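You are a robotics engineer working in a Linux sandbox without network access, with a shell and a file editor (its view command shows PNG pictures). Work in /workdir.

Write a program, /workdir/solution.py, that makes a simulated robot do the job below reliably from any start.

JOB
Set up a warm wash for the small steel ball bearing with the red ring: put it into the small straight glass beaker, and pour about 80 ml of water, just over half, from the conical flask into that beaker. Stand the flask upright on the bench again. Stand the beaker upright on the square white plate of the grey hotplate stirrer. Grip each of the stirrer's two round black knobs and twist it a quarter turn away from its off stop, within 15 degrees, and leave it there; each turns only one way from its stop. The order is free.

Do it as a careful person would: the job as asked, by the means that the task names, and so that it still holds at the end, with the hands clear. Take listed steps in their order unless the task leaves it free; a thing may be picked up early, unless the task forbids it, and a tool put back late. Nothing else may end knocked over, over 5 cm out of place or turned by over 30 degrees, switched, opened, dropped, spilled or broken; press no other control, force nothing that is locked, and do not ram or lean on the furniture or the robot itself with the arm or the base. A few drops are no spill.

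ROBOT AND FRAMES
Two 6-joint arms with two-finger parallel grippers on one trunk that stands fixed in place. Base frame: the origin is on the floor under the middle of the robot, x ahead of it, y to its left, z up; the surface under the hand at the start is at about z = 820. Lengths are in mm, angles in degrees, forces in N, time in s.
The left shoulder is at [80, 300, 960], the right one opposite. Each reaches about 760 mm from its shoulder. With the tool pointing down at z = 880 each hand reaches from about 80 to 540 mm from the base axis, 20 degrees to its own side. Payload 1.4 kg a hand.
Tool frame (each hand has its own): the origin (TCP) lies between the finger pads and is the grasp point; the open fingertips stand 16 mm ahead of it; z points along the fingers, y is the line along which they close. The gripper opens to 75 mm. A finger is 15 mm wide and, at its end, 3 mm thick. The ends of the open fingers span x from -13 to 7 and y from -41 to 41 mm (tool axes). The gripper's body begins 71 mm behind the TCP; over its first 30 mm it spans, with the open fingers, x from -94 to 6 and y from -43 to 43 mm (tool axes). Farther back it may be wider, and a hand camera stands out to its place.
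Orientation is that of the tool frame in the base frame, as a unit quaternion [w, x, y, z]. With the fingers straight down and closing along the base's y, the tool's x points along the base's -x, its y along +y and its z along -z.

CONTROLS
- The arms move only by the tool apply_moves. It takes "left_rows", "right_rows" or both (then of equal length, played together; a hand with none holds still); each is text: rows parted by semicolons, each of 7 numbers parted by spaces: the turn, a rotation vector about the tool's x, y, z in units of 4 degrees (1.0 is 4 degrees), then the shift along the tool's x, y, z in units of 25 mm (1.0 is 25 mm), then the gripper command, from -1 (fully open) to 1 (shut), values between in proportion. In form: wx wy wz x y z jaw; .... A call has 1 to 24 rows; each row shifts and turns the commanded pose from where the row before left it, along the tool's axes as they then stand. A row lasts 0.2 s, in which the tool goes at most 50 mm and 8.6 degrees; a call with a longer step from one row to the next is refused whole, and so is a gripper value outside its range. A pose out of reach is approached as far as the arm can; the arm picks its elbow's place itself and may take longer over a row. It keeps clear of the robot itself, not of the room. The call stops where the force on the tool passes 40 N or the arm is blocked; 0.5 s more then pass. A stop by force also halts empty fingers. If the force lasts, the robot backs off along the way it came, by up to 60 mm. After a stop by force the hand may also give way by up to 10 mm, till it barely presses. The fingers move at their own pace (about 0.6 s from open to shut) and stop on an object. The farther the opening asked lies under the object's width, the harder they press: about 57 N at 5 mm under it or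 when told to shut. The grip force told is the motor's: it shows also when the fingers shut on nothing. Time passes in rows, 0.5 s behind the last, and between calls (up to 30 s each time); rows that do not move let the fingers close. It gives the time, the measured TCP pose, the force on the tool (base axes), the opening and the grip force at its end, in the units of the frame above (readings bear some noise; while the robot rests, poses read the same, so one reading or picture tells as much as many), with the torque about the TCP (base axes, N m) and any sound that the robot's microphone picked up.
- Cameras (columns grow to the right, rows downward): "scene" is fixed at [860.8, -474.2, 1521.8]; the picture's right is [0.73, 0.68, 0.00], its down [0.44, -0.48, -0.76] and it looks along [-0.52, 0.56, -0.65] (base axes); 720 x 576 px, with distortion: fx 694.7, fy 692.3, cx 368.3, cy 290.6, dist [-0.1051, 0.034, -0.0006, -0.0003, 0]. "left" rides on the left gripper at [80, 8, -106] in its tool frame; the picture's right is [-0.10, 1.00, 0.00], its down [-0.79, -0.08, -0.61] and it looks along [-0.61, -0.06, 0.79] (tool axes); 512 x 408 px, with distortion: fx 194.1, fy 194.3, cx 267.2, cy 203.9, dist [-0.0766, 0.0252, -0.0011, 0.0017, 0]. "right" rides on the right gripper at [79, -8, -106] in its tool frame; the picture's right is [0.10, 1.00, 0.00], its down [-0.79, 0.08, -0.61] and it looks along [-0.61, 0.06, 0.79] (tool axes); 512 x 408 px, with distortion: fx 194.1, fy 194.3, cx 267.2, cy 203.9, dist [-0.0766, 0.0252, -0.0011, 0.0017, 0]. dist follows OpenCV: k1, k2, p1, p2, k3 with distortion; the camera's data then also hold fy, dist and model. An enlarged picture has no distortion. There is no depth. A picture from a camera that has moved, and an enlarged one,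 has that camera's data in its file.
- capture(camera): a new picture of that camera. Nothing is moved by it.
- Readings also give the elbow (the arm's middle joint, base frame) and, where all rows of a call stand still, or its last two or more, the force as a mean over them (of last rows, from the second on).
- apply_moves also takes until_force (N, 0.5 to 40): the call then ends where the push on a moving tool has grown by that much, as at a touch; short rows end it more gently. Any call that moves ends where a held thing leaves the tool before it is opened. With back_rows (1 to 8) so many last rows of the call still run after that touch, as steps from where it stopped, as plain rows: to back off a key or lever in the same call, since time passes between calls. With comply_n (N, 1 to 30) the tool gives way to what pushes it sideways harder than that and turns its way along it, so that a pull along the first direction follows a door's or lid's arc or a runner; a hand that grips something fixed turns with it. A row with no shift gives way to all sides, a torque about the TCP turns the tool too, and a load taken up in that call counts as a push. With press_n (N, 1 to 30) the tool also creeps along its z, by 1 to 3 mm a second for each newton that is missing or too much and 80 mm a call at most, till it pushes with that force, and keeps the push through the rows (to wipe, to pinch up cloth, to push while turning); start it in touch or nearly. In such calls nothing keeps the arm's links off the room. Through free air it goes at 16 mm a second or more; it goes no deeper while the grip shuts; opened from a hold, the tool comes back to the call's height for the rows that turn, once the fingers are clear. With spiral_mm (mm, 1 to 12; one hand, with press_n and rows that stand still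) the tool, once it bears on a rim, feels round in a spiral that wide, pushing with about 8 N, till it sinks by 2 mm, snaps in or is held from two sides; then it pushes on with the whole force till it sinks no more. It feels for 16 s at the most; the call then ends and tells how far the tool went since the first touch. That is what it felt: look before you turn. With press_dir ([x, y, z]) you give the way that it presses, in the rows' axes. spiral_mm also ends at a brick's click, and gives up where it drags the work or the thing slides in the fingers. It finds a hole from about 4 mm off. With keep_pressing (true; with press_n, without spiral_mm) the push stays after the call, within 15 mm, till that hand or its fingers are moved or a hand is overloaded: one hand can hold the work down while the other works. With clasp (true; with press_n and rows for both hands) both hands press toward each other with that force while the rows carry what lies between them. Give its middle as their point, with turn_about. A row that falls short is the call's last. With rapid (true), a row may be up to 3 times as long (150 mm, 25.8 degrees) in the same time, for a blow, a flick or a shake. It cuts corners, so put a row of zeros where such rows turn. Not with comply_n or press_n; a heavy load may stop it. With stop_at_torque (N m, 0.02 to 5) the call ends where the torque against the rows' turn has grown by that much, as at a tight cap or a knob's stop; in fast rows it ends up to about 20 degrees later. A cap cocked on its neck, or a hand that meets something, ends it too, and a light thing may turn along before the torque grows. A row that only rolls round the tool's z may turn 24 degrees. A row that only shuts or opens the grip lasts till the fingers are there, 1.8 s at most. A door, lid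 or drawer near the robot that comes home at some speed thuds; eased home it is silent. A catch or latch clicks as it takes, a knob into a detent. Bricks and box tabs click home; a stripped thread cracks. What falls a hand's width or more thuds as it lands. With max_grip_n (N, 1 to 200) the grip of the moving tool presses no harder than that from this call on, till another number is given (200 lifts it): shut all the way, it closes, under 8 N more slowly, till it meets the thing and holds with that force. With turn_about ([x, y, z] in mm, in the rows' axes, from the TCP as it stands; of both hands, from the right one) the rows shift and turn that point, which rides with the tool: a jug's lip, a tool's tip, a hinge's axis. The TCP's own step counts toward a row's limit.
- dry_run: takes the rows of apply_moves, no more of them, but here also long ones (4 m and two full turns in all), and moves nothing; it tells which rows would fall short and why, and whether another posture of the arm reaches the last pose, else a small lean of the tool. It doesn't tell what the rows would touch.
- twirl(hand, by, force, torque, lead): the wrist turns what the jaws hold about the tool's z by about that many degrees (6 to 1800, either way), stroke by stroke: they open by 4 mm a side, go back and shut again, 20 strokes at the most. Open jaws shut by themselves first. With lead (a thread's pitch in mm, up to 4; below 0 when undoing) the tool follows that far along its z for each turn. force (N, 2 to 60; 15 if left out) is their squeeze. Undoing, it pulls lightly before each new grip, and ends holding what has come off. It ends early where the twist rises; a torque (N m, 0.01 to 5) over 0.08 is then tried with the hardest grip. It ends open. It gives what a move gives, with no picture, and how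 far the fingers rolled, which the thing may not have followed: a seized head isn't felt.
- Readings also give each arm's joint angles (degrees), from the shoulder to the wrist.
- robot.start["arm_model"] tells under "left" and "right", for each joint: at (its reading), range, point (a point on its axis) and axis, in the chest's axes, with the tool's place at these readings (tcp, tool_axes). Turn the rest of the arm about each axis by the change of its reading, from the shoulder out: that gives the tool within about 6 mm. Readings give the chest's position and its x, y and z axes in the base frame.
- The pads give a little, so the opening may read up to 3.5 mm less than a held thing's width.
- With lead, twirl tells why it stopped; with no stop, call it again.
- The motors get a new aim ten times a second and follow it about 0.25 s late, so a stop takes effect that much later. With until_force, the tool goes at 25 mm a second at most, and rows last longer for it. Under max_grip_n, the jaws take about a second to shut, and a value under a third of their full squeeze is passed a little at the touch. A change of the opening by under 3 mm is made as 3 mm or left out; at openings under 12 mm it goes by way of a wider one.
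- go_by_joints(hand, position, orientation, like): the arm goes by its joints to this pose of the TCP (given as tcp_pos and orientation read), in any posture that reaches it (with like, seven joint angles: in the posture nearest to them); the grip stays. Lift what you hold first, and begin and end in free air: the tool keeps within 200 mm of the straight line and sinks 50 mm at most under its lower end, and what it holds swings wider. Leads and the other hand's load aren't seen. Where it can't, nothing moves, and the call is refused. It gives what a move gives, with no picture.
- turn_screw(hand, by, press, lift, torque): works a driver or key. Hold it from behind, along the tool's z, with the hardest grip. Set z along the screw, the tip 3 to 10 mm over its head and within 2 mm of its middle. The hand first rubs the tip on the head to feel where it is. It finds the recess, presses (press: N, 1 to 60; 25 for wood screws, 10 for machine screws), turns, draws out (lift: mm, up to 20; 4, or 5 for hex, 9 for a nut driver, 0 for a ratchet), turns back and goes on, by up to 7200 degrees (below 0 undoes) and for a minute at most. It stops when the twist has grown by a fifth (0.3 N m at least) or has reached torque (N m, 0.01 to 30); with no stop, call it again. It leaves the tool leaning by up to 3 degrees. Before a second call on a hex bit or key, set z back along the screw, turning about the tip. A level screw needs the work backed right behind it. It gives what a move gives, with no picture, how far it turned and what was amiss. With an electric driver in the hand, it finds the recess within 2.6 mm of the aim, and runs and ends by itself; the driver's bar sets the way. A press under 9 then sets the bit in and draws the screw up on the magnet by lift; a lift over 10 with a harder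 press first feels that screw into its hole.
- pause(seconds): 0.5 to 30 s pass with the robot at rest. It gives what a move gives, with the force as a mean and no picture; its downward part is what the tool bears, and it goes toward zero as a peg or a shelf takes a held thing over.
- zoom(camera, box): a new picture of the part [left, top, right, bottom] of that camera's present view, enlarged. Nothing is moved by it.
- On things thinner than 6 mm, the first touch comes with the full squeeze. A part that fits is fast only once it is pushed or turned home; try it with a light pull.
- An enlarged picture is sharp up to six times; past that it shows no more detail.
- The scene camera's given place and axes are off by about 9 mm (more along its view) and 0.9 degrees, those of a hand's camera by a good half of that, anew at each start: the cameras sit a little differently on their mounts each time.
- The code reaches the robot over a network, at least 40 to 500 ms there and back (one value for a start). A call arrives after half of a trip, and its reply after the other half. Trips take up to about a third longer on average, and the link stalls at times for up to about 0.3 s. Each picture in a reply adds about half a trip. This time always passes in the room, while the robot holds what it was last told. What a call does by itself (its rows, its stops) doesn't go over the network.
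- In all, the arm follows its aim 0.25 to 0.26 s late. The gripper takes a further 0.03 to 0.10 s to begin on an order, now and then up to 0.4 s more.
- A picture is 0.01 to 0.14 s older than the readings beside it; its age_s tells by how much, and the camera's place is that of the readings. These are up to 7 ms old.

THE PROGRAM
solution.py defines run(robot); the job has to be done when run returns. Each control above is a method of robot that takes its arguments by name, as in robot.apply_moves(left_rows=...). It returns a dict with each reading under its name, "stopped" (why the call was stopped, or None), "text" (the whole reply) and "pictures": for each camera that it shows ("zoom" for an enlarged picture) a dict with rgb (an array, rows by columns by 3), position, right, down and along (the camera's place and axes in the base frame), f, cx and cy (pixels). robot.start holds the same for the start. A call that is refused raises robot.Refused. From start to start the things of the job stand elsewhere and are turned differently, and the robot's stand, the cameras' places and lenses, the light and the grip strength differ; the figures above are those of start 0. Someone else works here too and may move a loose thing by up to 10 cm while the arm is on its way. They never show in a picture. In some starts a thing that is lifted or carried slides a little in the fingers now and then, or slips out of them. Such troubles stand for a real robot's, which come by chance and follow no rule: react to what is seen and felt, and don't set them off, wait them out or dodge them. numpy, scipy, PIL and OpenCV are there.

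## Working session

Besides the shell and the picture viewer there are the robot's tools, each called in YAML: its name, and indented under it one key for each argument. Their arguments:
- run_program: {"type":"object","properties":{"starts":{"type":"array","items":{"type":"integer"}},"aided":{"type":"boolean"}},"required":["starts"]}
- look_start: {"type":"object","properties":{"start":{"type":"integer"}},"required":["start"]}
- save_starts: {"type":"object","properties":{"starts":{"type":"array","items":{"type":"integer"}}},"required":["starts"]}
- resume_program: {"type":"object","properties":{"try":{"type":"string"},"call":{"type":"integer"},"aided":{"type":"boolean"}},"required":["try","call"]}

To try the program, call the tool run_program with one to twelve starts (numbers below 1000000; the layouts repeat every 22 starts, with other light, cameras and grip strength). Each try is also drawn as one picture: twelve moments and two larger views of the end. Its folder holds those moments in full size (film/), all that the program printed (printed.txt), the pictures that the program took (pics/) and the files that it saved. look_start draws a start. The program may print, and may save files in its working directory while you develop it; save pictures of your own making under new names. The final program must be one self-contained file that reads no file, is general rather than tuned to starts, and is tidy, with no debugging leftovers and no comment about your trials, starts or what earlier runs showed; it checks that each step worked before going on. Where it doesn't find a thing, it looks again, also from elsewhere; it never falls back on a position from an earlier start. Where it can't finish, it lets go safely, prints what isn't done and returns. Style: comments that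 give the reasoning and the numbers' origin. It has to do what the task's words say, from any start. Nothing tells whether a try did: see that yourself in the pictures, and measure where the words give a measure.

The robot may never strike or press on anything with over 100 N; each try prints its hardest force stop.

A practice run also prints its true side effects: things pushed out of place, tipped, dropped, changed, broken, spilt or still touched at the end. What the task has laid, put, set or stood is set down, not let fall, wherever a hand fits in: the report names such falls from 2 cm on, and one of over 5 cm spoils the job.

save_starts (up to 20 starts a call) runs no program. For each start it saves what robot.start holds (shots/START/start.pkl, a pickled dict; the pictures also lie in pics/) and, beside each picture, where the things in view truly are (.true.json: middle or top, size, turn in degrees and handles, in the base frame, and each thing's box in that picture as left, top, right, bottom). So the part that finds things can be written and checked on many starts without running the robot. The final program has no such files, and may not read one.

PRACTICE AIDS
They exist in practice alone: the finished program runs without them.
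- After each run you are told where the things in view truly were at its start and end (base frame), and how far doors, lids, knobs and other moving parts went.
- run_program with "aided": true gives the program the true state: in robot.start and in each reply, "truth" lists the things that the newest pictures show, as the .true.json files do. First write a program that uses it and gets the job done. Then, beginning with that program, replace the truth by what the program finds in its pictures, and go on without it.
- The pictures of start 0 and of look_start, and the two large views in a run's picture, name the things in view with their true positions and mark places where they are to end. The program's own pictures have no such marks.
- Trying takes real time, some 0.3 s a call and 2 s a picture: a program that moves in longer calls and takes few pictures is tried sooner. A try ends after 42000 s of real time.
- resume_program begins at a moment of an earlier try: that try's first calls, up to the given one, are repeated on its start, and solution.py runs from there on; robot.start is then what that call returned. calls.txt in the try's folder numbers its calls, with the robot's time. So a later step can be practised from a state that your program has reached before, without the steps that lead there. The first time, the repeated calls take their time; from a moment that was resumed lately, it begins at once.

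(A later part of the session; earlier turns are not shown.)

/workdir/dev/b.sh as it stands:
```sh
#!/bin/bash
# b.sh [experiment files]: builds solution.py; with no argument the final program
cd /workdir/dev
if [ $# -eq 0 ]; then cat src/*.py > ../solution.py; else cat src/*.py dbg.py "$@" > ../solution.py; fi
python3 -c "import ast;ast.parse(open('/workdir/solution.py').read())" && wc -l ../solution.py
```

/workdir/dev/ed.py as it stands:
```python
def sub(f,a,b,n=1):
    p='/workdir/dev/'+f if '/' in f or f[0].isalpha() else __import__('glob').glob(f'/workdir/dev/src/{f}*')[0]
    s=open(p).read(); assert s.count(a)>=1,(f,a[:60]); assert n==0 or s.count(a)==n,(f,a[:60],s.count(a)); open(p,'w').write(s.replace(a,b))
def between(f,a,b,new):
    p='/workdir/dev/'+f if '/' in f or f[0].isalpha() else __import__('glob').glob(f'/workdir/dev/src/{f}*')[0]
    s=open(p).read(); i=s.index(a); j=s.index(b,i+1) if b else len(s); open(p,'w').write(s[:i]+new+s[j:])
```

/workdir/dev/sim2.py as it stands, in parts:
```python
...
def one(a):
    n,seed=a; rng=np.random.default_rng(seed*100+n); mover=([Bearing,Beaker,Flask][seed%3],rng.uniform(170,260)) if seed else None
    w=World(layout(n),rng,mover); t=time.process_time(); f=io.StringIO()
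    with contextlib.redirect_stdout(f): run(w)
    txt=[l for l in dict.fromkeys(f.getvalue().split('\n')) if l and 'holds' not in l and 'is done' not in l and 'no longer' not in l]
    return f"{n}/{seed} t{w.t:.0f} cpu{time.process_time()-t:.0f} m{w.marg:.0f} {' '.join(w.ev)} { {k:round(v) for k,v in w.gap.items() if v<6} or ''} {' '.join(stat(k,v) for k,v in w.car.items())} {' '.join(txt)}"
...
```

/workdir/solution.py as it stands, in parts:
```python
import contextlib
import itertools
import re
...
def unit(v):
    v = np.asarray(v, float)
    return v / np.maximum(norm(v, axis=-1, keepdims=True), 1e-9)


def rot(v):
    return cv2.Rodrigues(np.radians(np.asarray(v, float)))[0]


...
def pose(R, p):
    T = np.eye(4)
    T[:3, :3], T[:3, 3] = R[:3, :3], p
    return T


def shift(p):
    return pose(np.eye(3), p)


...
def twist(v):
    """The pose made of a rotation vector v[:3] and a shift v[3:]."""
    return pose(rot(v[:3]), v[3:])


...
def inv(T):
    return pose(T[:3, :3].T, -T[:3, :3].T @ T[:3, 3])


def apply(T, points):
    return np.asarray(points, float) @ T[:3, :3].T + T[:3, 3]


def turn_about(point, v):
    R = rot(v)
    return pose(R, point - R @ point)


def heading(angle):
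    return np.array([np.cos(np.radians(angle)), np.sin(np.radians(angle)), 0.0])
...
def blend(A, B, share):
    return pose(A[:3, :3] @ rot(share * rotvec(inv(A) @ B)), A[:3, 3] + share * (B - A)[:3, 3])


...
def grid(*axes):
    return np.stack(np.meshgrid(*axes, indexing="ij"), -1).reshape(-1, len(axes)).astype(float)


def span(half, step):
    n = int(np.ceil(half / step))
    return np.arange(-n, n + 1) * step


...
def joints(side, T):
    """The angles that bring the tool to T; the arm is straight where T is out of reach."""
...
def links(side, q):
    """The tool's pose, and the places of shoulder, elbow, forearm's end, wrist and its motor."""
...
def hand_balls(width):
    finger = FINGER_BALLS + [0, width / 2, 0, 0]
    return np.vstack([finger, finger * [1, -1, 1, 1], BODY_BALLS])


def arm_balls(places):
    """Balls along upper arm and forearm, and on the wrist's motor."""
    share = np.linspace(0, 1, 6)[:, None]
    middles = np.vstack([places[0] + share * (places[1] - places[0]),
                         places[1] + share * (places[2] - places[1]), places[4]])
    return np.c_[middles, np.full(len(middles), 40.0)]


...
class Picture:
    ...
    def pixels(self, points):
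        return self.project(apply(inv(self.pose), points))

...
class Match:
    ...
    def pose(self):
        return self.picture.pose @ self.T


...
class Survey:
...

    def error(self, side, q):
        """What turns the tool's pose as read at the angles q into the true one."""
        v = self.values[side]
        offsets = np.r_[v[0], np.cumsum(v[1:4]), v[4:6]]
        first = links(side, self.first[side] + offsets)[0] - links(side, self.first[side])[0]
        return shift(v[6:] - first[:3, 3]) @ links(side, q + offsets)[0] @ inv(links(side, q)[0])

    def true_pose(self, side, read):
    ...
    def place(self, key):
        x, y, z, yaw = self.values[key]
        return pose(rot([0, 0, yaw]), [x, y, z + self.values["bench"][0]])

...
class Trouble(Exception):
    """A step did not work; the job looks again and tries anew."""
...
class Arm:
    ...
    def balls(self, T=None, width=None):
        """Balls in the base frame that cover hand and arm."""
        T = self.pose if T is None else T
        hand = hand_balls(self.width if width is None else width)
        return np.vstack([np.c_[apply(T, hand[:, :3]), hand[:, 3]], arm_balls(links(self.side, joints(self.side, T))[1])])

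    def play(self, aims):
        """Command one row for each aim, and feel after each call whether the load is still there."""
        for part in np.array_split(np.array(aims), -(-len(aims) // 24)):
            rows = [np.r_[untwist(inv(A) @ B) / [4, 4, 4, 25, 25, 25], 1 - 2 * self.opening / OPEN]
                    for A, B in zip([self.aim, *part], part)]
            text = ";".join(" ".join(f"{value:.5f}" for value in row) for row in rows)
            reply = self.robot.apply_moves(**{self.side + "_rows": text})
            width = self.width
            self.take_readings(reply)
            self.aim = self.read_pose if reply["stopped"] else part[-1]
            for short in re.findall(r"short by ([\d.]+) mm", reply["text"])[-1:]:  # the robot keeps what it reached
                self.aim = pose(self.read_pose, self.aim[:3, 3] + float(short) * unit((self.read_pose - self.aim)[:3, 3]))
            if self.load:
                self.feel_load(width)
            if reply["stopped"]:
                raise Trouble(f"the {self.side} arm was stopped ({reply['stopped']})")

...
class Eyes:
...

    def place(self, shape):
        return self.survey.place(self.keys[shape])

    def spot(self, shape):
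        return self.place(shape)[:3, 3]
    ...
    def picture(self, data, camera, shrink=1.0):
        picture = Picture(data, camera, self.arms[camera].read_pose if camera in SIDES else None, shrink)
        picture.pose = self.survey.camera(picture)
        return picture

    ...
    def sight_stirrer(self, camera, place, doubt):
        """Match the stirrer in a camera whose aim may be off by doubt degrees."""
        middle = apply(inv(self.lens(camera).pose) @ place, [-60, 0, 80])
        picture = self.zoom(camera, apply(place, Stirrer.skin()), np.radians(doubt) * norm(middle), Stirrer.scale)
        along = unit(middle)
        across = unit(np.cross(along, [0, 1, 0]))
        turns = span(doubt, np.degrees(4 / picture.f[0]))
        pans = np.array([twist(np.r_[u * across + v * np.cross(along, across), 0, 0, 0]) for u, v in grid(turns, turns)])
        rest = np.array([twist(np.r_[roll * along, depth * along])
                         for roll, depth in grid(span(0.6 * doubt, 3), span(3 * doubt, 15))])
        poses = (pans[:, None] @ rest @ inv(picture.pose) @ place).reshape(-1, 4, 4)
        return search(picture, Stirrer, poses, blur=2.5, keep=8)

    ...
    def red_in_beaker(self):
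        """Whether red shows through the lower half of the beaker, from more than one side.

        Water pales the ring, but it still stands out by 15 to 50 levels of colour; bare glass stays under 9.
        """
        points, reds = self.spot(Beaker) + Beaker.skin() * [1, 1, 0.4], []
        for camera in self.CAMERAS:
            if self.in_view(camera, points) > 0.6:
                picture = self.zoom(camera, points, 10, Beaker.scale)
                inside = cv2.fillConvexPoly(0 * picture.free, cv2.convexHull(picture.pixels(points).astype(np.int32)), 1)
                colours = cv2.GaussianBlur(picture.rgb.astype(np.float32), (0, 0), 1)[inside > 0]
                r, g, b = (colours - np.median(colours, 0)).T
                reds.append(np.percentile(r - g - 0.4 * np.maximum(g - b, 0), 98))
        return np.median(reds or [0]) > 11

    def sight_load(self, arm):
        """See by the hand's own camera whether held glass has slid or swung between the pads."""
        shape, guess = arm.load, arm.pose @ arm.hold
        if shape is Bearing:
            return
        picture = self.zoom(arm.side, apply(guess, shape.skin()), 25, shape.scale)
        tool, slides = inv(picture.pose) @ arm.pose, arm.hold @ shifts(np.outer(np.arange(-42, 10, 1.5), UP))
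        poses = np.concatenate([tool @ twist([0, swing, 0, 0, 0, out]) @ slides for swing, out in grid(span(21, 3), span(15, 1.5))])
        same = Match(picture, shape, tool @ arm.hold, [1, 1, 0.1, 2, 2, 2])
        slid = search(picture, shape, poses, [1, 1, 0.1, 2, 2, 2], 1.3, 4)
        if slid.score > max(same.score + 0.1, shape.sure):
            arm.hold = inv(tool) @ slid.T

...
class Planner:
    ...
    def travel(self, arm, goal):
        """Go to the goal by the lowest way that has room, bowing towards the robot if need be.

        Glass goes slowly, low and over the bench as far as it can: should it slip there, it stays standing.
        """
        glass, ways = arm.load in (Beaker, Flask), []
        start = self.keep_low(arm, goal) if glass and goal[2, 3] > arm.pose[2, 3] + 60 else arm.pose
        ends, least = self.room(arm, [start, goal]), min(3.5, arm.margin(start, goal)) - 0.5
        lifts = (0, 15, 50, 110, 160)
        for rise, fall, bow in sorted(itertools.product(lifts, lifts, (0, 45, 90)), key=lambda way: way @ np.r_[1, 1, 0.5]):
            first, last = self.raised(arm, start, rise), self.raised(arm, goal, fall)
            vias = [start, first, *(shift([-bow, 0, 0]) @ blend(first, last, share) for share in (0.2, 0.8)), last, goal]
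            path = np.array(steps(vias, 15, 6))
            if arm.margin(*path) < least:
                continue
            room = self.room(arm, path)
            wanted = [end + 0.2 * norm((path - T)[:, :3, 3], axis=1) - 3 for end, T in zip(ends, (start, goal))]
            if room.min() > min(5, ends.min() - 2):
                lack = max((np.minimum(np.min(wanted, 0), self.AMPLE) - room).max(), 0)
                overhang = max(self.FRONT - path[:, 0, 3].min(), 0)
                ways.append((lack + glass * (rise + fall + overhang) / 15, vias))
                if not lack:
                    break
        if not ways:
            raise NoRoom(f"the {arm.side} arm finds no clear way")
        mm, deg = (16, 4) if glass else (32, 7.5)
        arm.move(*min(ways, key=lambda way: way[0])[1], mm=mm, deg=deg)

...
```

```bash
cd /workdir/dev && python3 - <<'E'
from ed import *
sub('10','import contextlib\n','''"""Sets up a warm wash: water and a bearing into a beaker, that onto a stirrer, both knobs a quarter on.

The arms are soft and read some degrees wrong, so the program first measures their errors against
the stirrer and from then on works in true poses. Things are found by matching their outlines.
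Each step looks just before it grips, checks its result in new pictures and is repeated if need be.
"""

import contextlib
''')
sub('10','''def turn_about(point, v):
    R = rot(v)
    return pose(R, point - R @ point)


''','')
sub('50','''        hand = hand_balls(self.width if width is None else width)
        return np.vstack([np.c_[apply(T, hand[:, :3]), hand[:, 3]], arm_balls(links(self.side, joints(self.side, T))[1])])
''','''        hand = hand_balls(self.width if width is None else width)
        _, places = links(self.side, joints(self.side, T))
        return np.vstack([np.c_[apply(T, hand[:, :3]), hand[:, 3]], arm_balls(places)])
''')
sub('50','''                self.aim = pose(self.read_pose, self.aim[:3, 3] + float(short) * unit((self.read_pose - self.aim)[:3, 3]))
''','''                back = float(short) * unit((self.read_pose - self.aim)[:3, 3])
                self.aim = pose(self.read_pose, self.aim[:3, 3] + back)
''')
sub('60','''    def place(self, shape):
''','''    def place(self, shape):
        if shape not in self.keys:
            raise Trouble(f"the {shape.name} has not been found")
''')
sub('60','''        pans = np.array([twist(np.r_[u * across + v * np.cross(along, across), 0, 0, 0]) for u, v in grid(turns, turns)])
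''','''        pans = np.array([twist(np.r_[u * across + v * np.cross(along, across), 0, 0, 0])
                         for u, v in grid(turns, turns)])
''')
sub('60','''                inside = cv2.fillConvexPoly(0 * picture.free, cv2.convexHull(picture.pixels(points).astype(np.int32)), 1)
''','''                hull = cv2.convexHull(picture.pixels(points).astype(np.int32))
                inside = cv2.fillConvexPoly(0 * picture.free, hull, 1)
''')
sub('60','''@ slides for swing, out in grid(span(21, 3), span(15, 1.5))])
''','''@ slides
                                for swing, out in grid(span(21, 3), span(15, 1.5))])
''')
sub('65','''        lifts = (0, 15, 50, 110, 160)
        for rise, fall, bow in sorted(itertools.product(lifts, lifts, (0, 45, 90)), key=lambda way: way @ np.r_[1, 1, 0.5]):
''','''        lifts = (0, 15, 50, 110, 160)  # the last two clear the beaker and the flask
        for rise, fall, bow in sorted(grid(lifts, lifts, (0, 45, 90)), key=lambda way: way @ [1, 1, 0.5]):
''')
sub('65','''            vias = [start, first, *(shift([-bow, 0, 0]) @ blend(first, last, share) for share in (0.2, 0.8)), last, goal]
''','''            bowed = [shift([-bow, 0, 0]) @ blend(first, last, share) for share in (0.2, 0.8)]
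            vias = [start, first, *bowed, last, goal]
''')
sub('40','''    def error(self, side, q):
        """What turns the tool's pose as read at the angles q into the true one."""
        v = self.values[side]
        offsets = np.r_[v[0], np.cumsum(v[1:4]), v[4:6]]
        first = links(side, self.first[side] + offsets)[0] - links(side, self.first[side])[0]
        return shift(v[6:] - first[:3, 3]) @ links(side, q + offsets)[0] @ inv(links(side, q)[0])
''','''    def corrections(self, side):
        """What is to be added to an arm's angles, and the shift of the whole arm that goes with it."""
        v = self.values[side]
        offsets = np.r_[v[0], np.cumsum(v[1:4]), v[4:6]]
        first = links(side, self.first[side] + offsets)[0] - links(side, self.first[side])[0]
        return offsets, v[6:] - first[:3, 3]

    def error(self, side, q):
        """What turns the tool's pose as read at the angles q into the true one."""
        offsets, way = self.corrections(side)
        return shift(way) @ links(side, q + offsets)[0] @ inv(links(side, q)[0])
''')
sub('40','''        v = self.values[side]
        offsets = np.r_[v[0], np.cumsum(v[1:4]), v[4:6]]
        first = links(side, self.first[side] + offsets)[0] - links(side, self.first[side])[0]
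        return joints(side, shift(first[:3, 3] - v[6:]) @ true) - offsets
''','''        offsets, way = self.corrections(side)
        return joints(side, shift(-way) @ true) - offsets
''')
E
sed -i 's/T=T@turn_about(\(.*\))$/T=T@(lambda p,v:pose(rot(v),p-rot(v)@p))(\1)/' lib.py
python3 sim2.py 'range(22)' '[0,4,5]' > out/sim2.txt 2>&1; wc -l out/sim2.txt; cut -c1-330 out/sim2.txt | grep -E "Trouble|Not done|\{|Error" | sed 's/ f:n.*off[0-9]* / /'
./b.sh; awk 'length>120' ../solution.py; grep -n -i -E "truth|open\(|debug|trial|start [0-9]|earlier|run [0-9]" ../solution.py; cp ../solution.py builds/018.py
```

```text
66 out/sim2.txt
6/4 t156 cpu6 m8 flas:l16 MOVE beak[ 29. -56.] [2,50,10] bear:l72 beak:l25 kl kl {'beak': 3} 
13/4 t202 cpu10 m12 flas:r25 MOVE beak[68. 14.] flas:r16 [31,-70,26] bear:l42 beak:r13 kl kr  Trouble: there is no room to bring the flask over the beaker.
14/4 t197 cpu6 m9 flas:r25 MOVE beak[44. 38.] flas:r16 [43,-70,26] bear:l62 beak:r17 kl kr  Trouble: there is no room to bring the flask over the beaker.
1616 ../solution.py
821:        """Give a thing a new place in the survey; earlier sightings stay with the old one."""
```

run_program:
  starts: [1100,2202,3304,4406,5508,6609,7711,8813,9914,11017,12119,13221]

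```text
start 1100: the program ran to its end; ended at 230 s after 192 calls; force stops 0; side effects: none; picture: runs/018_start1100/film.png
truly, at the start (base frame, mm): bearing middle [352.0, 119.0, 826.0], turned 116.0 degrees; water beaker middle [487.0, 34.0, 867.0], turned -121.0 degrees; conical flask middle [462.0, -215.0, 892.0], turned -38.0 degrees; plate top [711.0, -65.0, 920.0], turned -90.0 degrees; stirrer plate heat dial middle [554.0, -20.0, 870.0], turned to 270.0 degrees (shut 270.0, open 0.0); stirrer plate stir dial middle [554.0, -110.0, 870.0], turned to 0.0 degrees (shut 0.0, open 180.0); measuring jug middle [540.0, 381.0, 892.0], turned -179.0 degrees; stirring rod middle [415.0, 630.0, 823.0], turned -90.0 degrees; ultrasonic bath timer knob middle [731.0, 266.0, 852.0], turned to 0.0 degrees (shut 0.0, open 270.0); blue wipe middle [548.0, 648.0, 821.0], its own corners [[646.0, 773.0, 821.0], [430.0, 748.0, 821.0], [454.0, 529.0, 821.0], [670.0, 555.0, 821.0]], 100% lying open; stirrer plate middle [695.0, -65.0, 870.0], turned -90.0 degrees; sponge middle [445.0, -700.0, 836.0]; ultrasonic bath middle [827.0, 300.0, 910.0], turned -90.0 degrees; bath lid middle [827.0, 300.0, 1016.0], turned -90.0 degrees
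truly, at the end (base frame, mm): bearing middle [711.0, -61.0, 930.0], turned 107.0 degrees; water beaker middle [709.0, -61.0, 967.0], turned -128.0 degrees; conical flask middle [463.0, -313.0, 892.0], turned -52.0 degrees; wet bench top top [625.0, -150.0, 820.0], turned -90.0 degrees; plate top [711.0, -65.0, 920.0], turned -90.0 degrees; stirrer plate heat dial middle [554.0, -20.0, 870.0], turned to 180.1 degrees (shut 270.0, open 0.0); stirrer plate stir dial middle [554.0, -110.0, 870.0], turned to 89.8 degrees (shut 0.0, open 180.0); measuring jug middle [540.0, 381.0, 892.0], turned -179.0 degrees; stirring rod middle [415.0, 630.0, 823.0], turned -90.0 degrees
truly, parts that move: stirrer plate heat dial turns from 270 (shut) to 0 (open) degrees: 270 at the start, 180.1 to 270 on the way, 180.1 at the end; stirrer plate stir dial turns from 0 (shut) to 180 (open) degrees: 0 at the start, 0 to 89.8 on the way, 89.8 at the end; ultrasonic bath timer knob turns from 0 (shut) to 270 (open) degrees: 0 at the start, 0 to 0 on the way, 0 at the end; ultrasonic bath power button slides from 0 (shut) to 2 (open) mm: -0 at the start, -0 to -0 on the way, -0 at the end
The beaker holds 81 ml of water.
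The job is done.

start 2202: the program ran to its end; ended at 257 s after 188 calls; force stops 0; side effects: none; picture: runs/018_start2202/film.png
truly, at the start (base frame, mm): bearing middle [493.0, 54.0, 826.0], turned 82.0 degrees; water beaker middle [369.0, 182.0, 867.0], turned 150.0 degrees; conical flask middle [562.0, -294.0, 892.0], turned -67.0 degrees; wet bench top top [625.0, -100.0, 820.0], turned -90.0 degrees; plate top [711.0, -15.0, 920.0], turned -90.0 degrees; stirrer plate heat dial middle [554.0, 30.0, 870.0], turned to 270.0 degrees (shut 270.0, open 0.0); stirrer plate stir dial middle [554.0, -60.0, 870.0], turned to 0.0 degrees (shut 0.0, open 180.0); measuring jug middle [535.0, 430.0, 892.0], turned 180.0 degrees; ultrasonic bath timer knob middle [731.0, 316.0, 852.0], turned to 0.0 degrees (shut 0.0, open 270.0); sponge middle [445.0, -650.0, 836.0]; stirring rod middle [415.0, 680.0, 823.0], turned -90.0 degrees; stirrer plate middle [695.0, -15.0, 870.0], turned -90.0 degrees; blue wipe middle [548.0, 698.0, 821.0], its own corners [[646.0, 823.0, 821.0], [430.0, 798.0, 821.0], [454.0, 579.0, 821.0], [670.0, 605.0, 821.0]], 100% lying open; ultrasonic bath middle [827.0, 350.0, 910.0], turned -90.0 degrees; bath lid middle [827.0, 350.0, 1016.0], turned -90.0 degrees
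truly, at the end (base frame, mm): water beaker middle [711.0, -13.0, 967.0], turned 129.0 degrees; conical flask middle [563.0, -296.0, 892.0], turned -70.0 degrees; wet bench top top [625.0, -100.0, 820.0], turned -90.0 degrees; plate top [711.0, -15.0, 920.0], turned -90.0 degrees; stirrer plate heat dial middle [554.0, 30.0, 870.0], turned to 179.9 degrees (shut 270.0, open 0.0); stirrer plate stir dial middle [554.0, -60.0, 870.0], turned to 89.8 degrees (shut 0.0, open 180.0); measuring jug middle [535.0, 430.0, 892.0], turned 180.0 degrees; sponge middle [445.0, -650.0, 836.0]
truly, parts that move: stirrer plate heat dial turns from 270 (shut) to 0 (open) degrees: 270 at the start, 179.9 to 270 on the way, 179.9 at the end; stirrer plate stir dial turns from 0 (shut) to 180 (open) degrees: 0 at the start, 0 to 89.8 on the way, 89.8 at the end; ultrasonic bath timer knob turns from 0 (shut) to 270 (open) degrees: 0 at the start, 0 to 0 on the way, 0 at the end; ultrasonic bath power button slides from 0 (shut) to 2 (open) mm: -0 at the start, -0 to -0 on the way, -0 at the end
The beaker holds 84 ml of water.
The job is done.

start 3304: the program ran to its end; ended at 283 s after 189 calls; force stops 0; side effects: none; picture: runs/018_start3304/film.png
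truly, at the start (base frame, mm): bearing middle [425.0, 132.0, 826.0], turned 153.0 degrees; water beaker middle [517.0, 208.0, 867.0], turned -23.0 degrees; conical flask middle [501.0, -329.0, 892.0], turned -107.0 degrees; wet bench top top [625.0, -50.0, 820.0], turned -90.0 degrees; plate top [711.0, 35.0, 920.0], turned -90.0 degrees; stirrer plate heat dial middle [554.0, 80.0, 870.0], turned to 270.0 degrees (shut 270.0, open 0.0); stirrer plate stir dial middle [554.0, -10.0, 870.0], turned to 0.0 degrees (shut 0.0, open 180.0); measuring jug middle [535.0, 480.0, 892.0], turned 180.0 degrees; sponge middle [445.0, -600.0, 836.0]; ultrasonic bath timer knob middle [731.0, 366.0, 852.0], turned to 0.0 degrees (shut 0.0, open 270.0); stirrer plate middle [695.0, 35.0, 870.0], turned -90.0 degrees; stirring rod middle [415.0, 730.0, 823.0], turned -90.0 degrees; ultrasonic bath middle [827.0, 400.0, 910.0], turned -90.0 degrees
truly, at the end (base frame, mm): bearing middle [702.0, 33.0, 930.0], turned -172.0 degrees; water beaker middle [701.0, 33.0, 967.0], turned -34.0 degrees; conical flask middle [503.0, -331.0, 892.0], turned -107.0 degrees; wet bench top top [625.0, -50.0, 820.0], turned -90.0 degrees; plate top [711.0, 35.0, 920.0], turned -90.0 degrees; stirrer plate heat dial middle [554.0, 80.0, 870.0], turned to 180.2 degrees (shut 270.0, open 0.0); stirrer plate stir dial middle [554.0, -10.0, 870.0], turned to 89.6 degrees (shut 0.0, open 180.0); measuring jug middle [535.0, 480.0, 892.0], turned 180.0 degrees; sponge middle [445.0, -600.0, 836.0]
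truly, parts that move: stirrer plate heat dial turns from 270 (shut) to 0 (open) degrees: 270 at the start, 180.2 to 270 on the way, 180.2 at the end; stirrer plate stir dial turns from 0 (shut) to 180 (open) degrees: 0 at the start, 0 to 89.6 on the way, 89.6 at the end; ultrasonic bath timer knob turns from 0 (shut) to 270 (open) degrees: 0 at the start, 0 to 0 on the way, 0 at the end; ultrasonic bath power button slides from 0 (shut) to 2 (open) mm: -0 at the start, -0 to -0 on the way, -0 at the end
The beaker holds 77 ml of water.
The job is done.

start 4406: the program ran to its end; ended at 261 s after 196 calls; force stops 0; side effects: none; picture: runs/018_start4406/film.png
truly, at the start (base frame, mm): bearing middle [493.0, 264.0, 826.0], turned -102.0 degrees; water beaker middle [401.0, 267.0, 867.0], turned 174.0 degrees; conical flask middle [463.0, -181.0, 892.0], turned -111.0 degrees; wet bench top top [675.0, 100.0, 820.0], turned -90.0 degrees; plate top [761.0, 185.0, 920.0], turned -90.0 degrees; stirrer plate heat dial middle [604.0, 230.0, 870.0], turned to 270.0 degrees (shut 270.0, open 0.0); stirrer plate stir dial middle [604.0, 140.0, 870.0], turned to 0.0 degrees (shut 0.0, open 180.0); sponge middle [495.0, -450.0, 836.0]; sample vial S1 middle [475.0, -640.0, 854.0], turned -94.0 degrees; wet bench top drawer middle [516.0, -600.0, 672.0], slid to 0.0 (shut 0.0, open 360.0); sample vial S2 middle [465.0, -730.0, 854.0], turned -86.0 degrees; measuring jug middle [585.0, 630.0, 892.0], turned 180.0 degrees
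truly, at the end (base frame, mm): water beaker middle [756.0, 182.0, 967.0], turned -156.0 degrees; conical flask middle [462.0, -182.0, 892.0], turned -112.0 degrees; wet bench top top [675.0, 100.0, 820.0], turned -90.0 degrees; plate top [761.0, 185.0, 920.0], turned -90.0 degrees; stirrer plate heat dial middle [604.0, 230.0, 870.0], turned to 180.0 degrees (shut 270.0, open 0.0); stirrer plate stir dial middle [604.0, 140.0, 870.0], turned to 89.9 degrees (shut 0.0, open 180.0); sponge middle [495.0, -450.0, 836.0]; sample vial S1 middle [475.0, -640.0, 854.0], turned -94.0 degrees
truly, parts that move: stirrer plate heat dial turns from 270 (shut) to 0 (open) degrees: 270 at the start, 180 to 270 on the way, 180 at the end; stirrer plate stir dial turns from 0 (shut) to 180 (open) degrees: 0 at the start, 0 to 89.9 on the way, 89.9 at the end; wet bench top drawer slides from 0 (shut) to 360 (open) mm: 0 at the start, 0 to 0 on the way, 0 at the end; ultrasonic bath power button slides from 0 (shut) to 2 (open) mm: -0 at the start, -0 to -0 on the way, -0 at the end; ultrasonic bath timer knob turns from 0 (shut) to 270 (open) degrees: 0 at the start, 0 to 0 on the way, 0 at the end
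The beaker holds 84 ml of water.
The job is done.

start 5508: the program ran to its end; ended at 250 s after 197 calls; force stops 0; side effects: none; picture: runs/018_start5508/film.png
truly, at the start (base frame, mm): bearing middle [437.0, 36.0, 826.0], turned -93.0 degrees; water beaker middle [435.0, 140.0, 867.0], turned -50.0 degrees; conical flask middle [470.0, -372.0, 892.0], turned -177.0 degrees; wet bench top top [625.0, -150.0, 820.0], turned -90.0 degrees; plate top [711.0, -65.0, 920.0], turned -90.0 degrees; stirrer plate heat dial middle [554.0, -20.0, 870.0], turned to 270.0 degrees (shut 270.0, open 0.0); stirrer plate stir dial middle [554.0, -110.0, 870.0], turned to 0.0 degrees (shut 0.0, open 180.0); measuring jug middle [535.0, 380.0, 892.0], turned 180.0 degrees; stirring rod middle [415.0, 630.0, 823.0], turned -90.0 degrees; ultrasonic bath timer knob middle [731.0, 266.0, 852.0], turned to 0.0 degrees (shut 0.0, open 270.0); ultrasonic bath power button middle [737.0, 205.0, 846.0], slid to -0.0 (shut 0.0, open 2.0); blue wipe middle [548.0, 648.0, 821.0], its own corners [[646.0, 773.0, 821.0], [430.0, 748.0, 821.0], [454.0, 529.0, 821.0], [670.0, 555.0, 821.0]], 100% lying open; sponge middle [445.0, -700.0, 836.0]; ultrasonic bath middle [827.0, 300.0, 910.0], turned -90.0 degrees; bath lid middle [827.0, 300.0, 1016.0], turned -90.0 degrees
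truly, at the end (base frame, mm): bearing middle [706.0, -62.0, 930.0], turned -127.0 degrees; water beaker middle [708.0, -59.0, 967.0], turned -79.0 degrees; conical flask middle [474.0, -373.0, 892.0], turned -177.0 degrees; wet bench top top [625.0, -150.0, 820.0], turned -90.0 degrees; plate top [711.0, -65.0, 920.0], turned -90.0 degrees; stirrer plate heat dial middle [554.0, -20.0, 870.0], turned to 180.0 degrees (shut 270.0, open 0.0); stirrer plate stir dial middle [554.0, -110.0, 870.0], turned to 89.6 degrees (shut 0.0, open 180.0); measuring jug middle [535.0, 380.0, 892.0], turned 180.0 degrees; stirring rod middle [415.0, 630.0, 823.0], turned -90.0 degrees
truly, parts that move: stirrer plate heat dial turns from 270 (shut) to 0 (open) degrees: 270 at the start, 180 to 270 on the way, 180 at the end; stirrer plate stir dial turns from 0 (shut) to 180 (open) degrees: 0 at the start, 0 to 89.6 on the way, 89.6 at the end; ultrasonic bath timer knob turns from 0 (shut) to 270 (open) degrees: 0 at the start, 0 to 0 on the way, 0 at the end; ultrasonic bath power button slides from 0 (shut) to 2 (open) mm: -0 at the start, -0 to -0 on the way, -0 at the end
The beaker holds 75 ml of water.
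The job is done.

start 6609: the program ran to its end; ended at 265 s after 189 calls; force stops 0; side effects: none; picture: runs/018_start6609/film.png
truly, at the start (base frame, mm): bearing middle [442.0, 85.0, 826.0], turned -41.0 degrees; water beaker middle [482.0, 172.0, 867.0], turned 75.0 degrees; conical flask middle [473.0, -217.0, 892.0], turned -99.0 degrees; wet bench top top [625.0, -100.0, 820.0], turned -90.0 degrees; plate top [711.0, -15.0, 920.0], turned -90.0 degrees; stirrer plate heat dial middle [554.0, 30.0, 870.0], turned to 270.0 degrees (shut 270.0, open 0.0); stirrer plate stir dial middle [554.0, -60.0, 870.0], turned to 0.0 degrees (shut 0.0, open 180.0); measuring jug middle [535.0, 430.0, 892.0], turned 180.0 degrees; ultrasonic bath timer knob middle [731.0, 316.0, 852.0], turned to 0.0 degrees (shut 0.0, open 270.0); stirring rod middle [415.0, 680.0, 823.0], turned -90.0 degrees; stirrer plate middle [695.0, -15.0, 870.0], turned -90.0 degrees; blue wipe middle [548.0, 698.0, 821.0], its own corners [[646.0, 823.0, 821.0], [430.0, 798.0, 821.0], [454.0, 579.0, 821.0], [670.0, 605.0, 821.0]], 100% lying open; ultrasonic bath middle [827.0, 350.0, 910.0], turned -90.0 degrees; bath lid middle [827.0, 350.0, 1016.0], turned -90.0 degrees
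truly, at the end (base frame, mm): bearing middle [697.0, -17.0, 930.0], turned -65.0 degrees; water beaker middle [698.0, -19.0, 967.0], turned 51.0 degrees; conical flask middle [476.0, -258.0, 892.0], turned -105.0 degrees; wet bench top top [625.0, -100.0, 820.0], turned -90.0 degrees; plate top [711.0, -15.0, 920.0], turned -90.0 degrees; stirrer plate heat dial middle [554.0, 30.0, 870.0], turned to 180.3 degrees (shut 270.0, open 0.0); stirrer plate stir dial middle [554.0, -60.0, 870.0], turned to 89.4 degrees (shut 0.0, open 180.0); measuring jug middle [535.0, 430.0, 892.0], turned 180.0 degrees; sponge middle [445.0, -650.0, 836.0]
truly, parts that move: stirrer plate heat dial turns from 270 (shut) to 0 (open) degrees: 270 at the start, 180.3 to 270 on the way, 180.3 at the end; stirrer plate stir dial turns from 0 (shut) to 180 (open) degrees: 0 at the start, 0 to 89.4 on the way, 89.4 at the end; ultrasonic bath timer knob turns from 0 (shut) to 270 (open) degrees: 0 at the start, 0 to 0 on the way, 0 at the end; ultrasonic bath power button slides from 0 (shut) to 2 (open) mm: -0 at the start, -0 to -0 on the way, -0 at the end
The beaker holds 76 ml of water.
The job is done.

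start 7711: the program ran to its end; ended at 305 s after 234 calls; force stops 0; side effects: none; picture: runs/018_start7711/film.png
truly, at the start (base frame, mm): bearing middle [457.0, -101.0, 826.0], turned -56.0 degrees; water beaker middle [533.0, 139.0, 867.0], turned -40.0 degrees; conical flask middle [439.0, -356.0, 892.0], turned 130.0 degrees; wet bench top top [625.0, -150.0, 820.0], turned -90.0 degrees; plate top [711.0, -65.0, 920.0], turned -90.0 degrees; stirrer plate heat dial middle [554.0, -20.0, 870.0], turned to 270.0 degrees (shut 270.0, open 0.0); stirrer plate stir dial middle [554.0, -110.0, 870.0], turned to 0.0 degrees (shut 0.0, open 180.0); measuring jug middle [535.0, 380.0, 892.0], turned 180.0 degrees; ultrasonic bath timer knob middle [731.0, 266.0, 852.0], turned to 0.0 degrees (shut 0.0, open 270.0); stirring rod middle [415.0, 630.0, 823.0], turned -90.0 degrees; ultrasonic bath power button middle [737.0, 205.0, 846.0], slid to -0.0 (shut 0.0, open 2.0); blue wipe middle [548.0, 648.0, 821.0], its own corners [[646.0, 773.0, 821.0], [430.0, 748.0, 821.0], [454.0, 529.0, 821.0], [670.0, 555.0, 821.0]], 100% lying open; sponge middle [445.0, -700.0, 836.0]; ultrasonic bath middle [827.0, 300.0, 910.0], turned -90.0 degrees; bath lid middle [827.0, 300.0, 1016.0], turned -90.0 degrees
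truly, at the end (base frame, mm): bearing middle [711.0, -66.0, 930.0], turned -53.0 degrees; water beaker middle [709.0, -65.0, 967.0], turned -60.0 degrees; conical flask middle [432.0, -357.0, 892.0], turned 136.0 degrees; wet bench top top [625.0, -150.0, 820.0], turned -90.0 degrees; plate top [711.0, -65.0, 920.0], turned -90.0 degrees; stirrer plate heat dial middle [554.0, -20.0, 870.0], turned to 179.9 degrees (shut 270.0, open 0.0); stirrer plate stir dial middle [554.0, -110.0, 870.0], turned to 89.7 degrees (shut 0.0, open 180.0); measuring jug middle [535.0, 380.0, 892.0], turned 180.0 degrees; stirring rod middle [415.0, 630.0, 823.0], turned -90.0 degrees
truly, parts that move: stirrer plate heat dial turns from 270 (shut) to 0 (open) degrees: 270 at the start, 179.8 to 270 on the way, 179.9 at the end; stirrer plate stir dial turns from 0 (shut) to 180 (open) degrees: 0 at the start, 0 to 89.7 on the way, 89.7 at the end; ultrasonic bath timer knob turns from 0 (shut) to 270 (open) degrees: 0 at the start, 0 to 0 on the way, 0 at the end; ultrasonic bath power button slides from 0 (shut) to 2 (open) mm: -0 at the start, -0 to -0 on the way, -0 at the end
Trouble: the flask is slipping out of the hand.
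The beaker holds 78 ml of water.
The job is done.

start 8813: the program ran to its end; ended at 256 s after 193 calls; force stops 0; side effects: none; picture: runs/018_start8813/film.png
truly, at the start (base frame, mm): bearing middle [468.0, -98.0, 826.0], turned 159.0 degrees; water beaker middle [599.0, 56.0, 867.0], turned -127.0 degrees; conical flask middle [553.0, -414.0, 892.0], turned -27.0 degrees; plate top [711.0, -115.0, 920.0], turned -90.0 degrees; stirrer plate heat dial middle [554.0, -70.0, 870.0], turned to 270.0 degrees (shut 270.0, open 0.0); stirrer plate stir dial middle [554.0, -160.0, 870.0], turned to 0.0 degrees (shut 0.0, open 180.0); measuring jug middle [535.0, 330.0, 892.0], turned 180.0 degrees; stirring rod middle [415.0, 580.0, 823.0], turned -90.0 degrees; stirrer plate middle [695.0, -115.0, 870.0], turned -90.0 degrees; blue wipe middle [548.0, 598.0, 821.0], its own corners [[646.0, 723.0, 821.0], [430.0, 698.0, 821.0], [454.0, 479.0, 821.0], [670.0, 505.0, 821.0]], 100% lying open; ultrasonic bath timer knob middle [731.0, 216.0, 852.0], turned to 0.0 degrees (shut 0.0, open 270.0)
truly, at the end (base frame, mm): bearing middle [711.0, -111.0, 930.0], turned -153.0 degrees; water beaker middle [711.0, -111.0, 967.0], turned -95.0 degrees; conical flask middle [554.0, -413.0, 892.0], turned -27.0 degrees; plate top [711.0, -115.0, 920.0], turned -90.0 degrees; stirrer plate heat dial middle [554.0, -70.0, 870.0], turned to 179.8 degrees (shut 270.0, open 0.0); stirrer plate stir dial middle [554.0, -160.0, 870.0], turned to 90.3 degrees (shut 0.0, open 180.0); measuring jug middle [535.0, 330.0, 892.0], turned 180.0 degrees; stirring rod middle [415.0, 580.0, 823.0], turned -90.0 degrees; blue wipe middle [548.0, 598.0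, 821.0], its own corners [[646.0, 723.0, 821.0], [430.0, 698.0, 821.0], [454.0, 479.0, 821.0], [670.0, 505.0, 821.0]], 100% lying open
truly, parts that move: stirrer plate heat dial turns from 270 (shut) to 0 (open) degrees: 270 at the start, 179.7 to 270 on the way, 179.8 at the end; stirrer plate stir dial turns from 0 (shut) to 180 (open) degrees: 0 at the start, 0 to 90.3 on the way, 90.3 at the end; ultrasonic bath timer knob turns from 0 (shut) to 270 (open) degrees: 0 at the start, 0 to 0 on the way, 0 at the end; ultrasonic bath power button slides from 0 (shut) to 2 (open) mm: -0 at the start, -0 to -0 on the way, -0 at the end
The beaker holds 71 ml of water.
The job is done.

start 9914: the program ran to its end; ended at 263 s after 200 calls; force stops 0; side effects: none; picture: runs/018_start9914/film.png
truly, at the start (base frame, mm): bearing middle [415.0, 164.0, 826.0], turned 176.0 degrees; water beaker middle [542.0, 146.0, 867.0], turned -158.0 degrees; conical flask middle [487.0, -368.0, 892.0], turned -46.0 degrees; wet bench top top [675.0, -150.0, 820.0], turned -90.0 degrees; plate top [761.0, -65.0, 920.0], turned -90.0 degrees; stirrer plate heat dial middle [604.0, -20.0, 870.0], turned to 270.0 degrees (shut 270.0, open 0.0); stirrer plate stir dial middle [604.0, -110.0, 870.0], turned to 0.0 degrees (shut 0.0, open 180.0); measuring jug middle [585.0, 380.0, 892.0], turned 180.0 degrees; stirring rod middle [465.0, 630.0, 823.0], turned -90.0 degrees; ultrasonic bath timer knob middle [781.0, 266.0, 852.0], turned to 0.0 degrees (shut 0.0, open 270.0); ultrasonic bath power button middle [787.0, 205.0, 846.0], slid to -0.0 (shut 0.0, open 2.0); blue wipe middle [598.0, 648.0, 821.0], its own corners [[696.0, 773.0, 821.0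], [480.0, 748.0, 821.0], [504.0, 529.0, 821.0], [720.0, 555.0, 821.0]], 100% lying open; sponge middle [495.0, -700.0, 836.0]
truly, at the end (base frame, mm): bearing middle [738.0, -68.0, 930.0], turned 153.0 degrees; water beaker middle [741.0, -70.0, 967.0], turned 178.0 degrees; conical flask middle [482.0, -368.0, 892.0], turned -47.0 degrees; wet bench top top [675.0, -150.0, 820.0], turned -90.0 degrees; plate top [761.0, -65.0, 920.0], turned -90.0 degrees; stirrer plate heat dial middle [604.0, -20.0, 870.0], turned to 179.8 degrees (shut 270.0, open 0.0); stirrer plate stir dial middle [604.0, -110.0, 870.0], turned to 90.4 degrees (shut 0.0, open 180.0); measuring jug middle [585.0, 380.0, 892.0], turned 180.0 degrees; stirring rod middle [465.0, 630.0, 823.0], turned -90.0 degrees
truly, parts that move: stirrer plate heat dial turns from 270 (shut) to 0 (open) degrees: 270 at the start, 179.7 to 270 on the way, 179.8 at the end; stirrer plate stir dial turns from 0 (shut) to 180 (open) degrees: 0 at the start, 0 to 90.4 on the way, 90.4 at the end; ultrasonic bath timer knob turns from 0 (shut) to 270 (open) degrees: 0 at the start, 0 to 0 on the way, 0 at the end; ultrasonic bath power button slides from 0 (shut) to 2 (open) mm: -0 at the start, -0 to -0 on the way, -0 at the end
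The beaker holds 73 ml of water.
The job is done.

start 11017: the program ran to its end; ended at 271 s after 188 calls; force stops 0; side effects: none; picture: runs/018_start11017/film.png
truly, at the start (base frame, mm): bearing middle [485.0, 4.0, 826.0], turned -131.0 degrees; water beaker middle [483.0, 177.0, 867.0], turned -16.0 degrees; conical flask middle [437.0, -167.0, 892.0], turned 119.0 degrees; plate top [761.0, -15.0, 920.0], turned -90.0 degrees; stirrer plate heat dial middle [604.0, 30.0, 870.0], turned to 270.0 degrees (shut 270.0, open 0.0); stirrer plate stir dial middle [604.0, -60.0, 870.0], turned to 0.0 degrees (shut 0.0, open 180.0); measuring jug middle [585.0, 430.0, 892.0], turned 180.0 degrees; sponge middle [495.0, -650.0, 836.0]; ultrasonic bath timer knob middle [781.0, 316.0, 852.0], turned to 0.0 degrees (shut 0.0, open 270.0); stirring rod middle [465.0, 680.0, 823.0], turned -90.0 degrees
truly, at the end (base frame, mm): bearing middle [740.0, -23.0, 930.0], turned -138.0 degrees; water beaker middle [741.0, -24.0, 967.0], turned -42.0 degrees; conical flask middle [433.0, -269.0, 892.0], turned 113.0 degrees; wet bench top top [675.0, -100.0, 820.0], turned -90.0 degrees; plate top [761.0, -15.0, 920.0], turned -90.0 degrees; stirrer plate heat dial middle [604.0, 30.0, 870.0], turned to 180.2 degrees (shut 270.0, open 0.0); stirrer plate stir dial middle [604.0, -60.0, 870.0], turned to 89.4 degrees (shut 0.0, open 180.0); measuring jug middle [585.0, 430.0, 892.0], turned 180.0 degrees
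truly, parts that move: stirrer plate heat dial turns from 270 (shut) to 0 (open) degrees: 270 at the start, 180.2 to 270 on the way, 180.2 at the end; stirrer plate stir dial turns from 0 (shut) to 180 (open) degrees: 0 at the start, 0 to 89.4 on the way, 89.4 at the end; ultrasonic bath timer knob turns from 0 (shut) to 270 (open) degrees: 0 at the start, 0 to 0 on the way, 0 at the end; ultrasonic bath power button slides from 0 (shut) to 2 (open) mm: -0 at the start, -0 to -0 on the way, -0 at the end
The beaker holds 87 ml of water.
The job is done.

start 12119: the program ran to its end; ended at 287 s after 196 calls; force stops 0; side effects: none; picture: runs/018_start12119/film.png
truly, at the start (base frame, mm): bearing middle [492.0, 61.0, 826.0], turned 152.0 degrees; water beaker middle [445.0, 258.0, 867.0], turned 176.0 degrees; conical flask middle [481.0, -208.0, 892.0], turned 102.0 degrees; plate top [711.0, -65.0, 920.0], turned -90.0 degrees; stirrer plate heat dial middle [554.0, -20.0, 870.0], turned to 270.0 degrees (shut 270.0, open 0.0); stirrer plate stir dial middle [554.0, -110.0, 870.0], turned to 0.0 degrees (shut 0.0, open 180.0); measuring jug middle [535.0, 380.0, 892.0], turned 180.0 degrees; stirring rod middle [415.0, 630.0, 823.0], turned -90.0 degrees; stirrer plate middle [695.0, -65.0, 870.0], turned -90.0 degrees; sponge middle [445.0, -700.0, 836.0]; ultrasonic bath timer knob middle [731.0, 266.0, 852.0], turned to 0.0 degrees (shut 0.0, open 270.0); blue wipe middle [548.0, 648.0, 821.0], its own corners [[646.0, 773.0, 821.0], [430.0, 748.0, 821.0], [454.0, 529.0, 821.0], [670.0, 555.0, 821.0]], 100% lying open; ultrasonic bath power button middle [737.0, 205.0, 846.0], slid to -0.0 (shut 0.0, open 2.0)
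truly, at the end (base frame, mm): bearing middle [704.0, -60.0, 930.0], turned 169.0 degrees; water beaker middle [707.0, -64.0, 967.0], turned 140.0 degrees; conical flask middle [480.0, -311.0, 892.0], turned 98.0 degrees; wet bench top top [625.0, -150.0, 820.0], turned -90.0 degrees; plate top [711.0, -65.0, 920.0], turned -90.0 degrees; stirrer plate heat dial middle [554.0, -20.0, 870.0], turned to 180.0 degrees (shut 270.0, open 0.0); stirrer plate stir dial middle [554.0, -110.0, 870.0], turned to 90.4 degrees (shut 0.0, open 180.0); measuring jug middle [535.0, 380.0, 892.0], turned 180.0 degrees; stirring rod middle [415.0, 630.0, 823.0], turned -90.0 degrees
truly, parts that move: stirrer plate heat dial turns from 270 (shut) to 0 (open) degrees: 270 at the start, 180 to 270 on the way, 180 at the end; stirrer plate stir dial turns from 0 (shut) to 180 (open) degrees: 0 at the start, 0 to 90.4 on the way, 90.4 at the end; ultrasonic bath timer knob turns from 0 (shut) to 270 (open) degrees: 0 at the start, 0 to 0 on the way, 0 at the end; ultrasonic bath power button slides from 0 (shut) to 2 (open) mm: -0 at the start, -0 to -0 on the way, -0 at the end
The beaker holds 84 ml of water.
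The job is done.

start 13221: the program ran to its end; ended at 237 s after 195 calls; force stops 0; side effects: none; picture: runs/018_start13221/film.png
truly, at the start (base frame, mm): bearing middle [392.0, -20.0, 826.0], turned 132.0 degrees; water beaker middle [411.0, 118.0, 867.0], turned -75.0 degrees; conical flask middle [520.0, -346.0, 892.0], turned 120.0 degrees; plate top [711.0, -65.0, 920.0], turned -90.0 degrees; stirrer plate heat dial middle [554.0, -20.0, 870.0], turned to 270.0 degrees (shut 270.0, open 0.0); stirrer plate stir dial middle [554.0, -110.0, 870.0], turned to 0.0 degrees (shut 0.0, open 180.0); measuring jug middle [535.0, 380.0, 892.0], turned 180.0 degrees; ultrasonic bath timer knob middle [731.0, 266.0, 852.0], turned to 0.0 degrees (shut 0.0, open 270.0); stirring rod middle [415.0, 630.0, 823.0], turned -90.0 degrees; stirrer plate middle [695.0, -65.0, 870.0], turned -90.0 degrees; blue wipe middle [548.0, 648.0, 821.0], its own corners [[646.0, 773.0, 821.0], [430.0, 748.0, 821.0], [454.0, 529.0, 821.0], [670.0, 555.0, 821.0]], 100% lying open; sponge middle [445.0, -700.0, 836.0]; ultrasonic bath middle [827.0, 300.0, 910.0], turned -90.0 degrees; bath lid middle [827.0, 300.0, 1016.0], turned -90.0 degrees
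truly, at the end (base frame, mm): bearing middle [707.0, -60.0, 930.0], turned 124.0 degrees; water beaker middle [708.0, -59.0, 967.0], turned -101.0 degrees; conical flask middle [520.0, -346.0, 892.0], turned 119.0 degrees; wet bench top top [625.0, -150.0, 820.0], turned -90.0 degrees; plate top [711.0, -65.0, 920.0], turned -90.0 degrees; stirrer plate heat dial middle [554.0, -20.0, 870.0], turned to 180.4 degrees (shut 270.0, open 0.0); stirrer plate stir dial middle [554.0, -110.0, 870.0], turned to 89.7 degrees (shut 0.0, open 180.0); measuring jug middle [535.0, 380.0, 892.0], turned 180.0 degrees; stirring rod middle [415.0, 630.0, 823.0], turned -90.0 degrees
truly, parts that move: stirrer plate heat dial turns from 270 (shut) to 0 (open) degrees: 270 at the start, 180.4 to 270 on the way, 180.4 at the end; stirrer plate stir dial turns from 0 (shut) to 180 (open) degrees: 0 at the start, 0 to 89.7 on the way, 89.7 at the end; ultrasonic bath timer knob turns from 0 (shut) to 270 (open) degrees: 0 at the start, 0 to 0 on the way, 0 at the end; ultrasonic bath power button slides from 0 (shut) to 2 (open) mm: -0 at the start, -0 to -0 on the way, -0 at the end
The beaker holds 87 ml of water.
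The job is done.
```

```bash
cd /workdir && cmp solution.py dev/builds/018.py && cmp solution.py runs/018_start1100/solution.py && echo same; ls runs/018_start2202/pics | grep png | tail -14 | tr '\n' ' '; ls runs/018_start2202/pics | wc -l; tail -12 runs/018_start2202/calls.txt | cut -c1-150; grep -n -i -E "stop|thud|left the" runs/018_*/calls.txt | cut -c1-200 | head
```

```text
same
184_zoom.png 185_zoom.png 187_zoom.png 195_zoom.png 198_zoom.png 199_zoom.png 200_zoom.png 201_zoom.png 203_zoom.png 211_zoom.png 213_zoom.png 214_zoom.png 216_zoom.png 217_zoom.png 234
177 238.7 s apply_moves
178 241.1 s apply_moves
179 242.6 s apply_moves
180 246.9 s apply_moves
181 247.9 s apply_moves
182 250.4 s apply_moves
183 250.5 s zoom
184 255.0 s apply_moves
185 255.2 s zoom
186 256.3 s zoom
187 256.5 s zoom
188 256.8 s zoom
```

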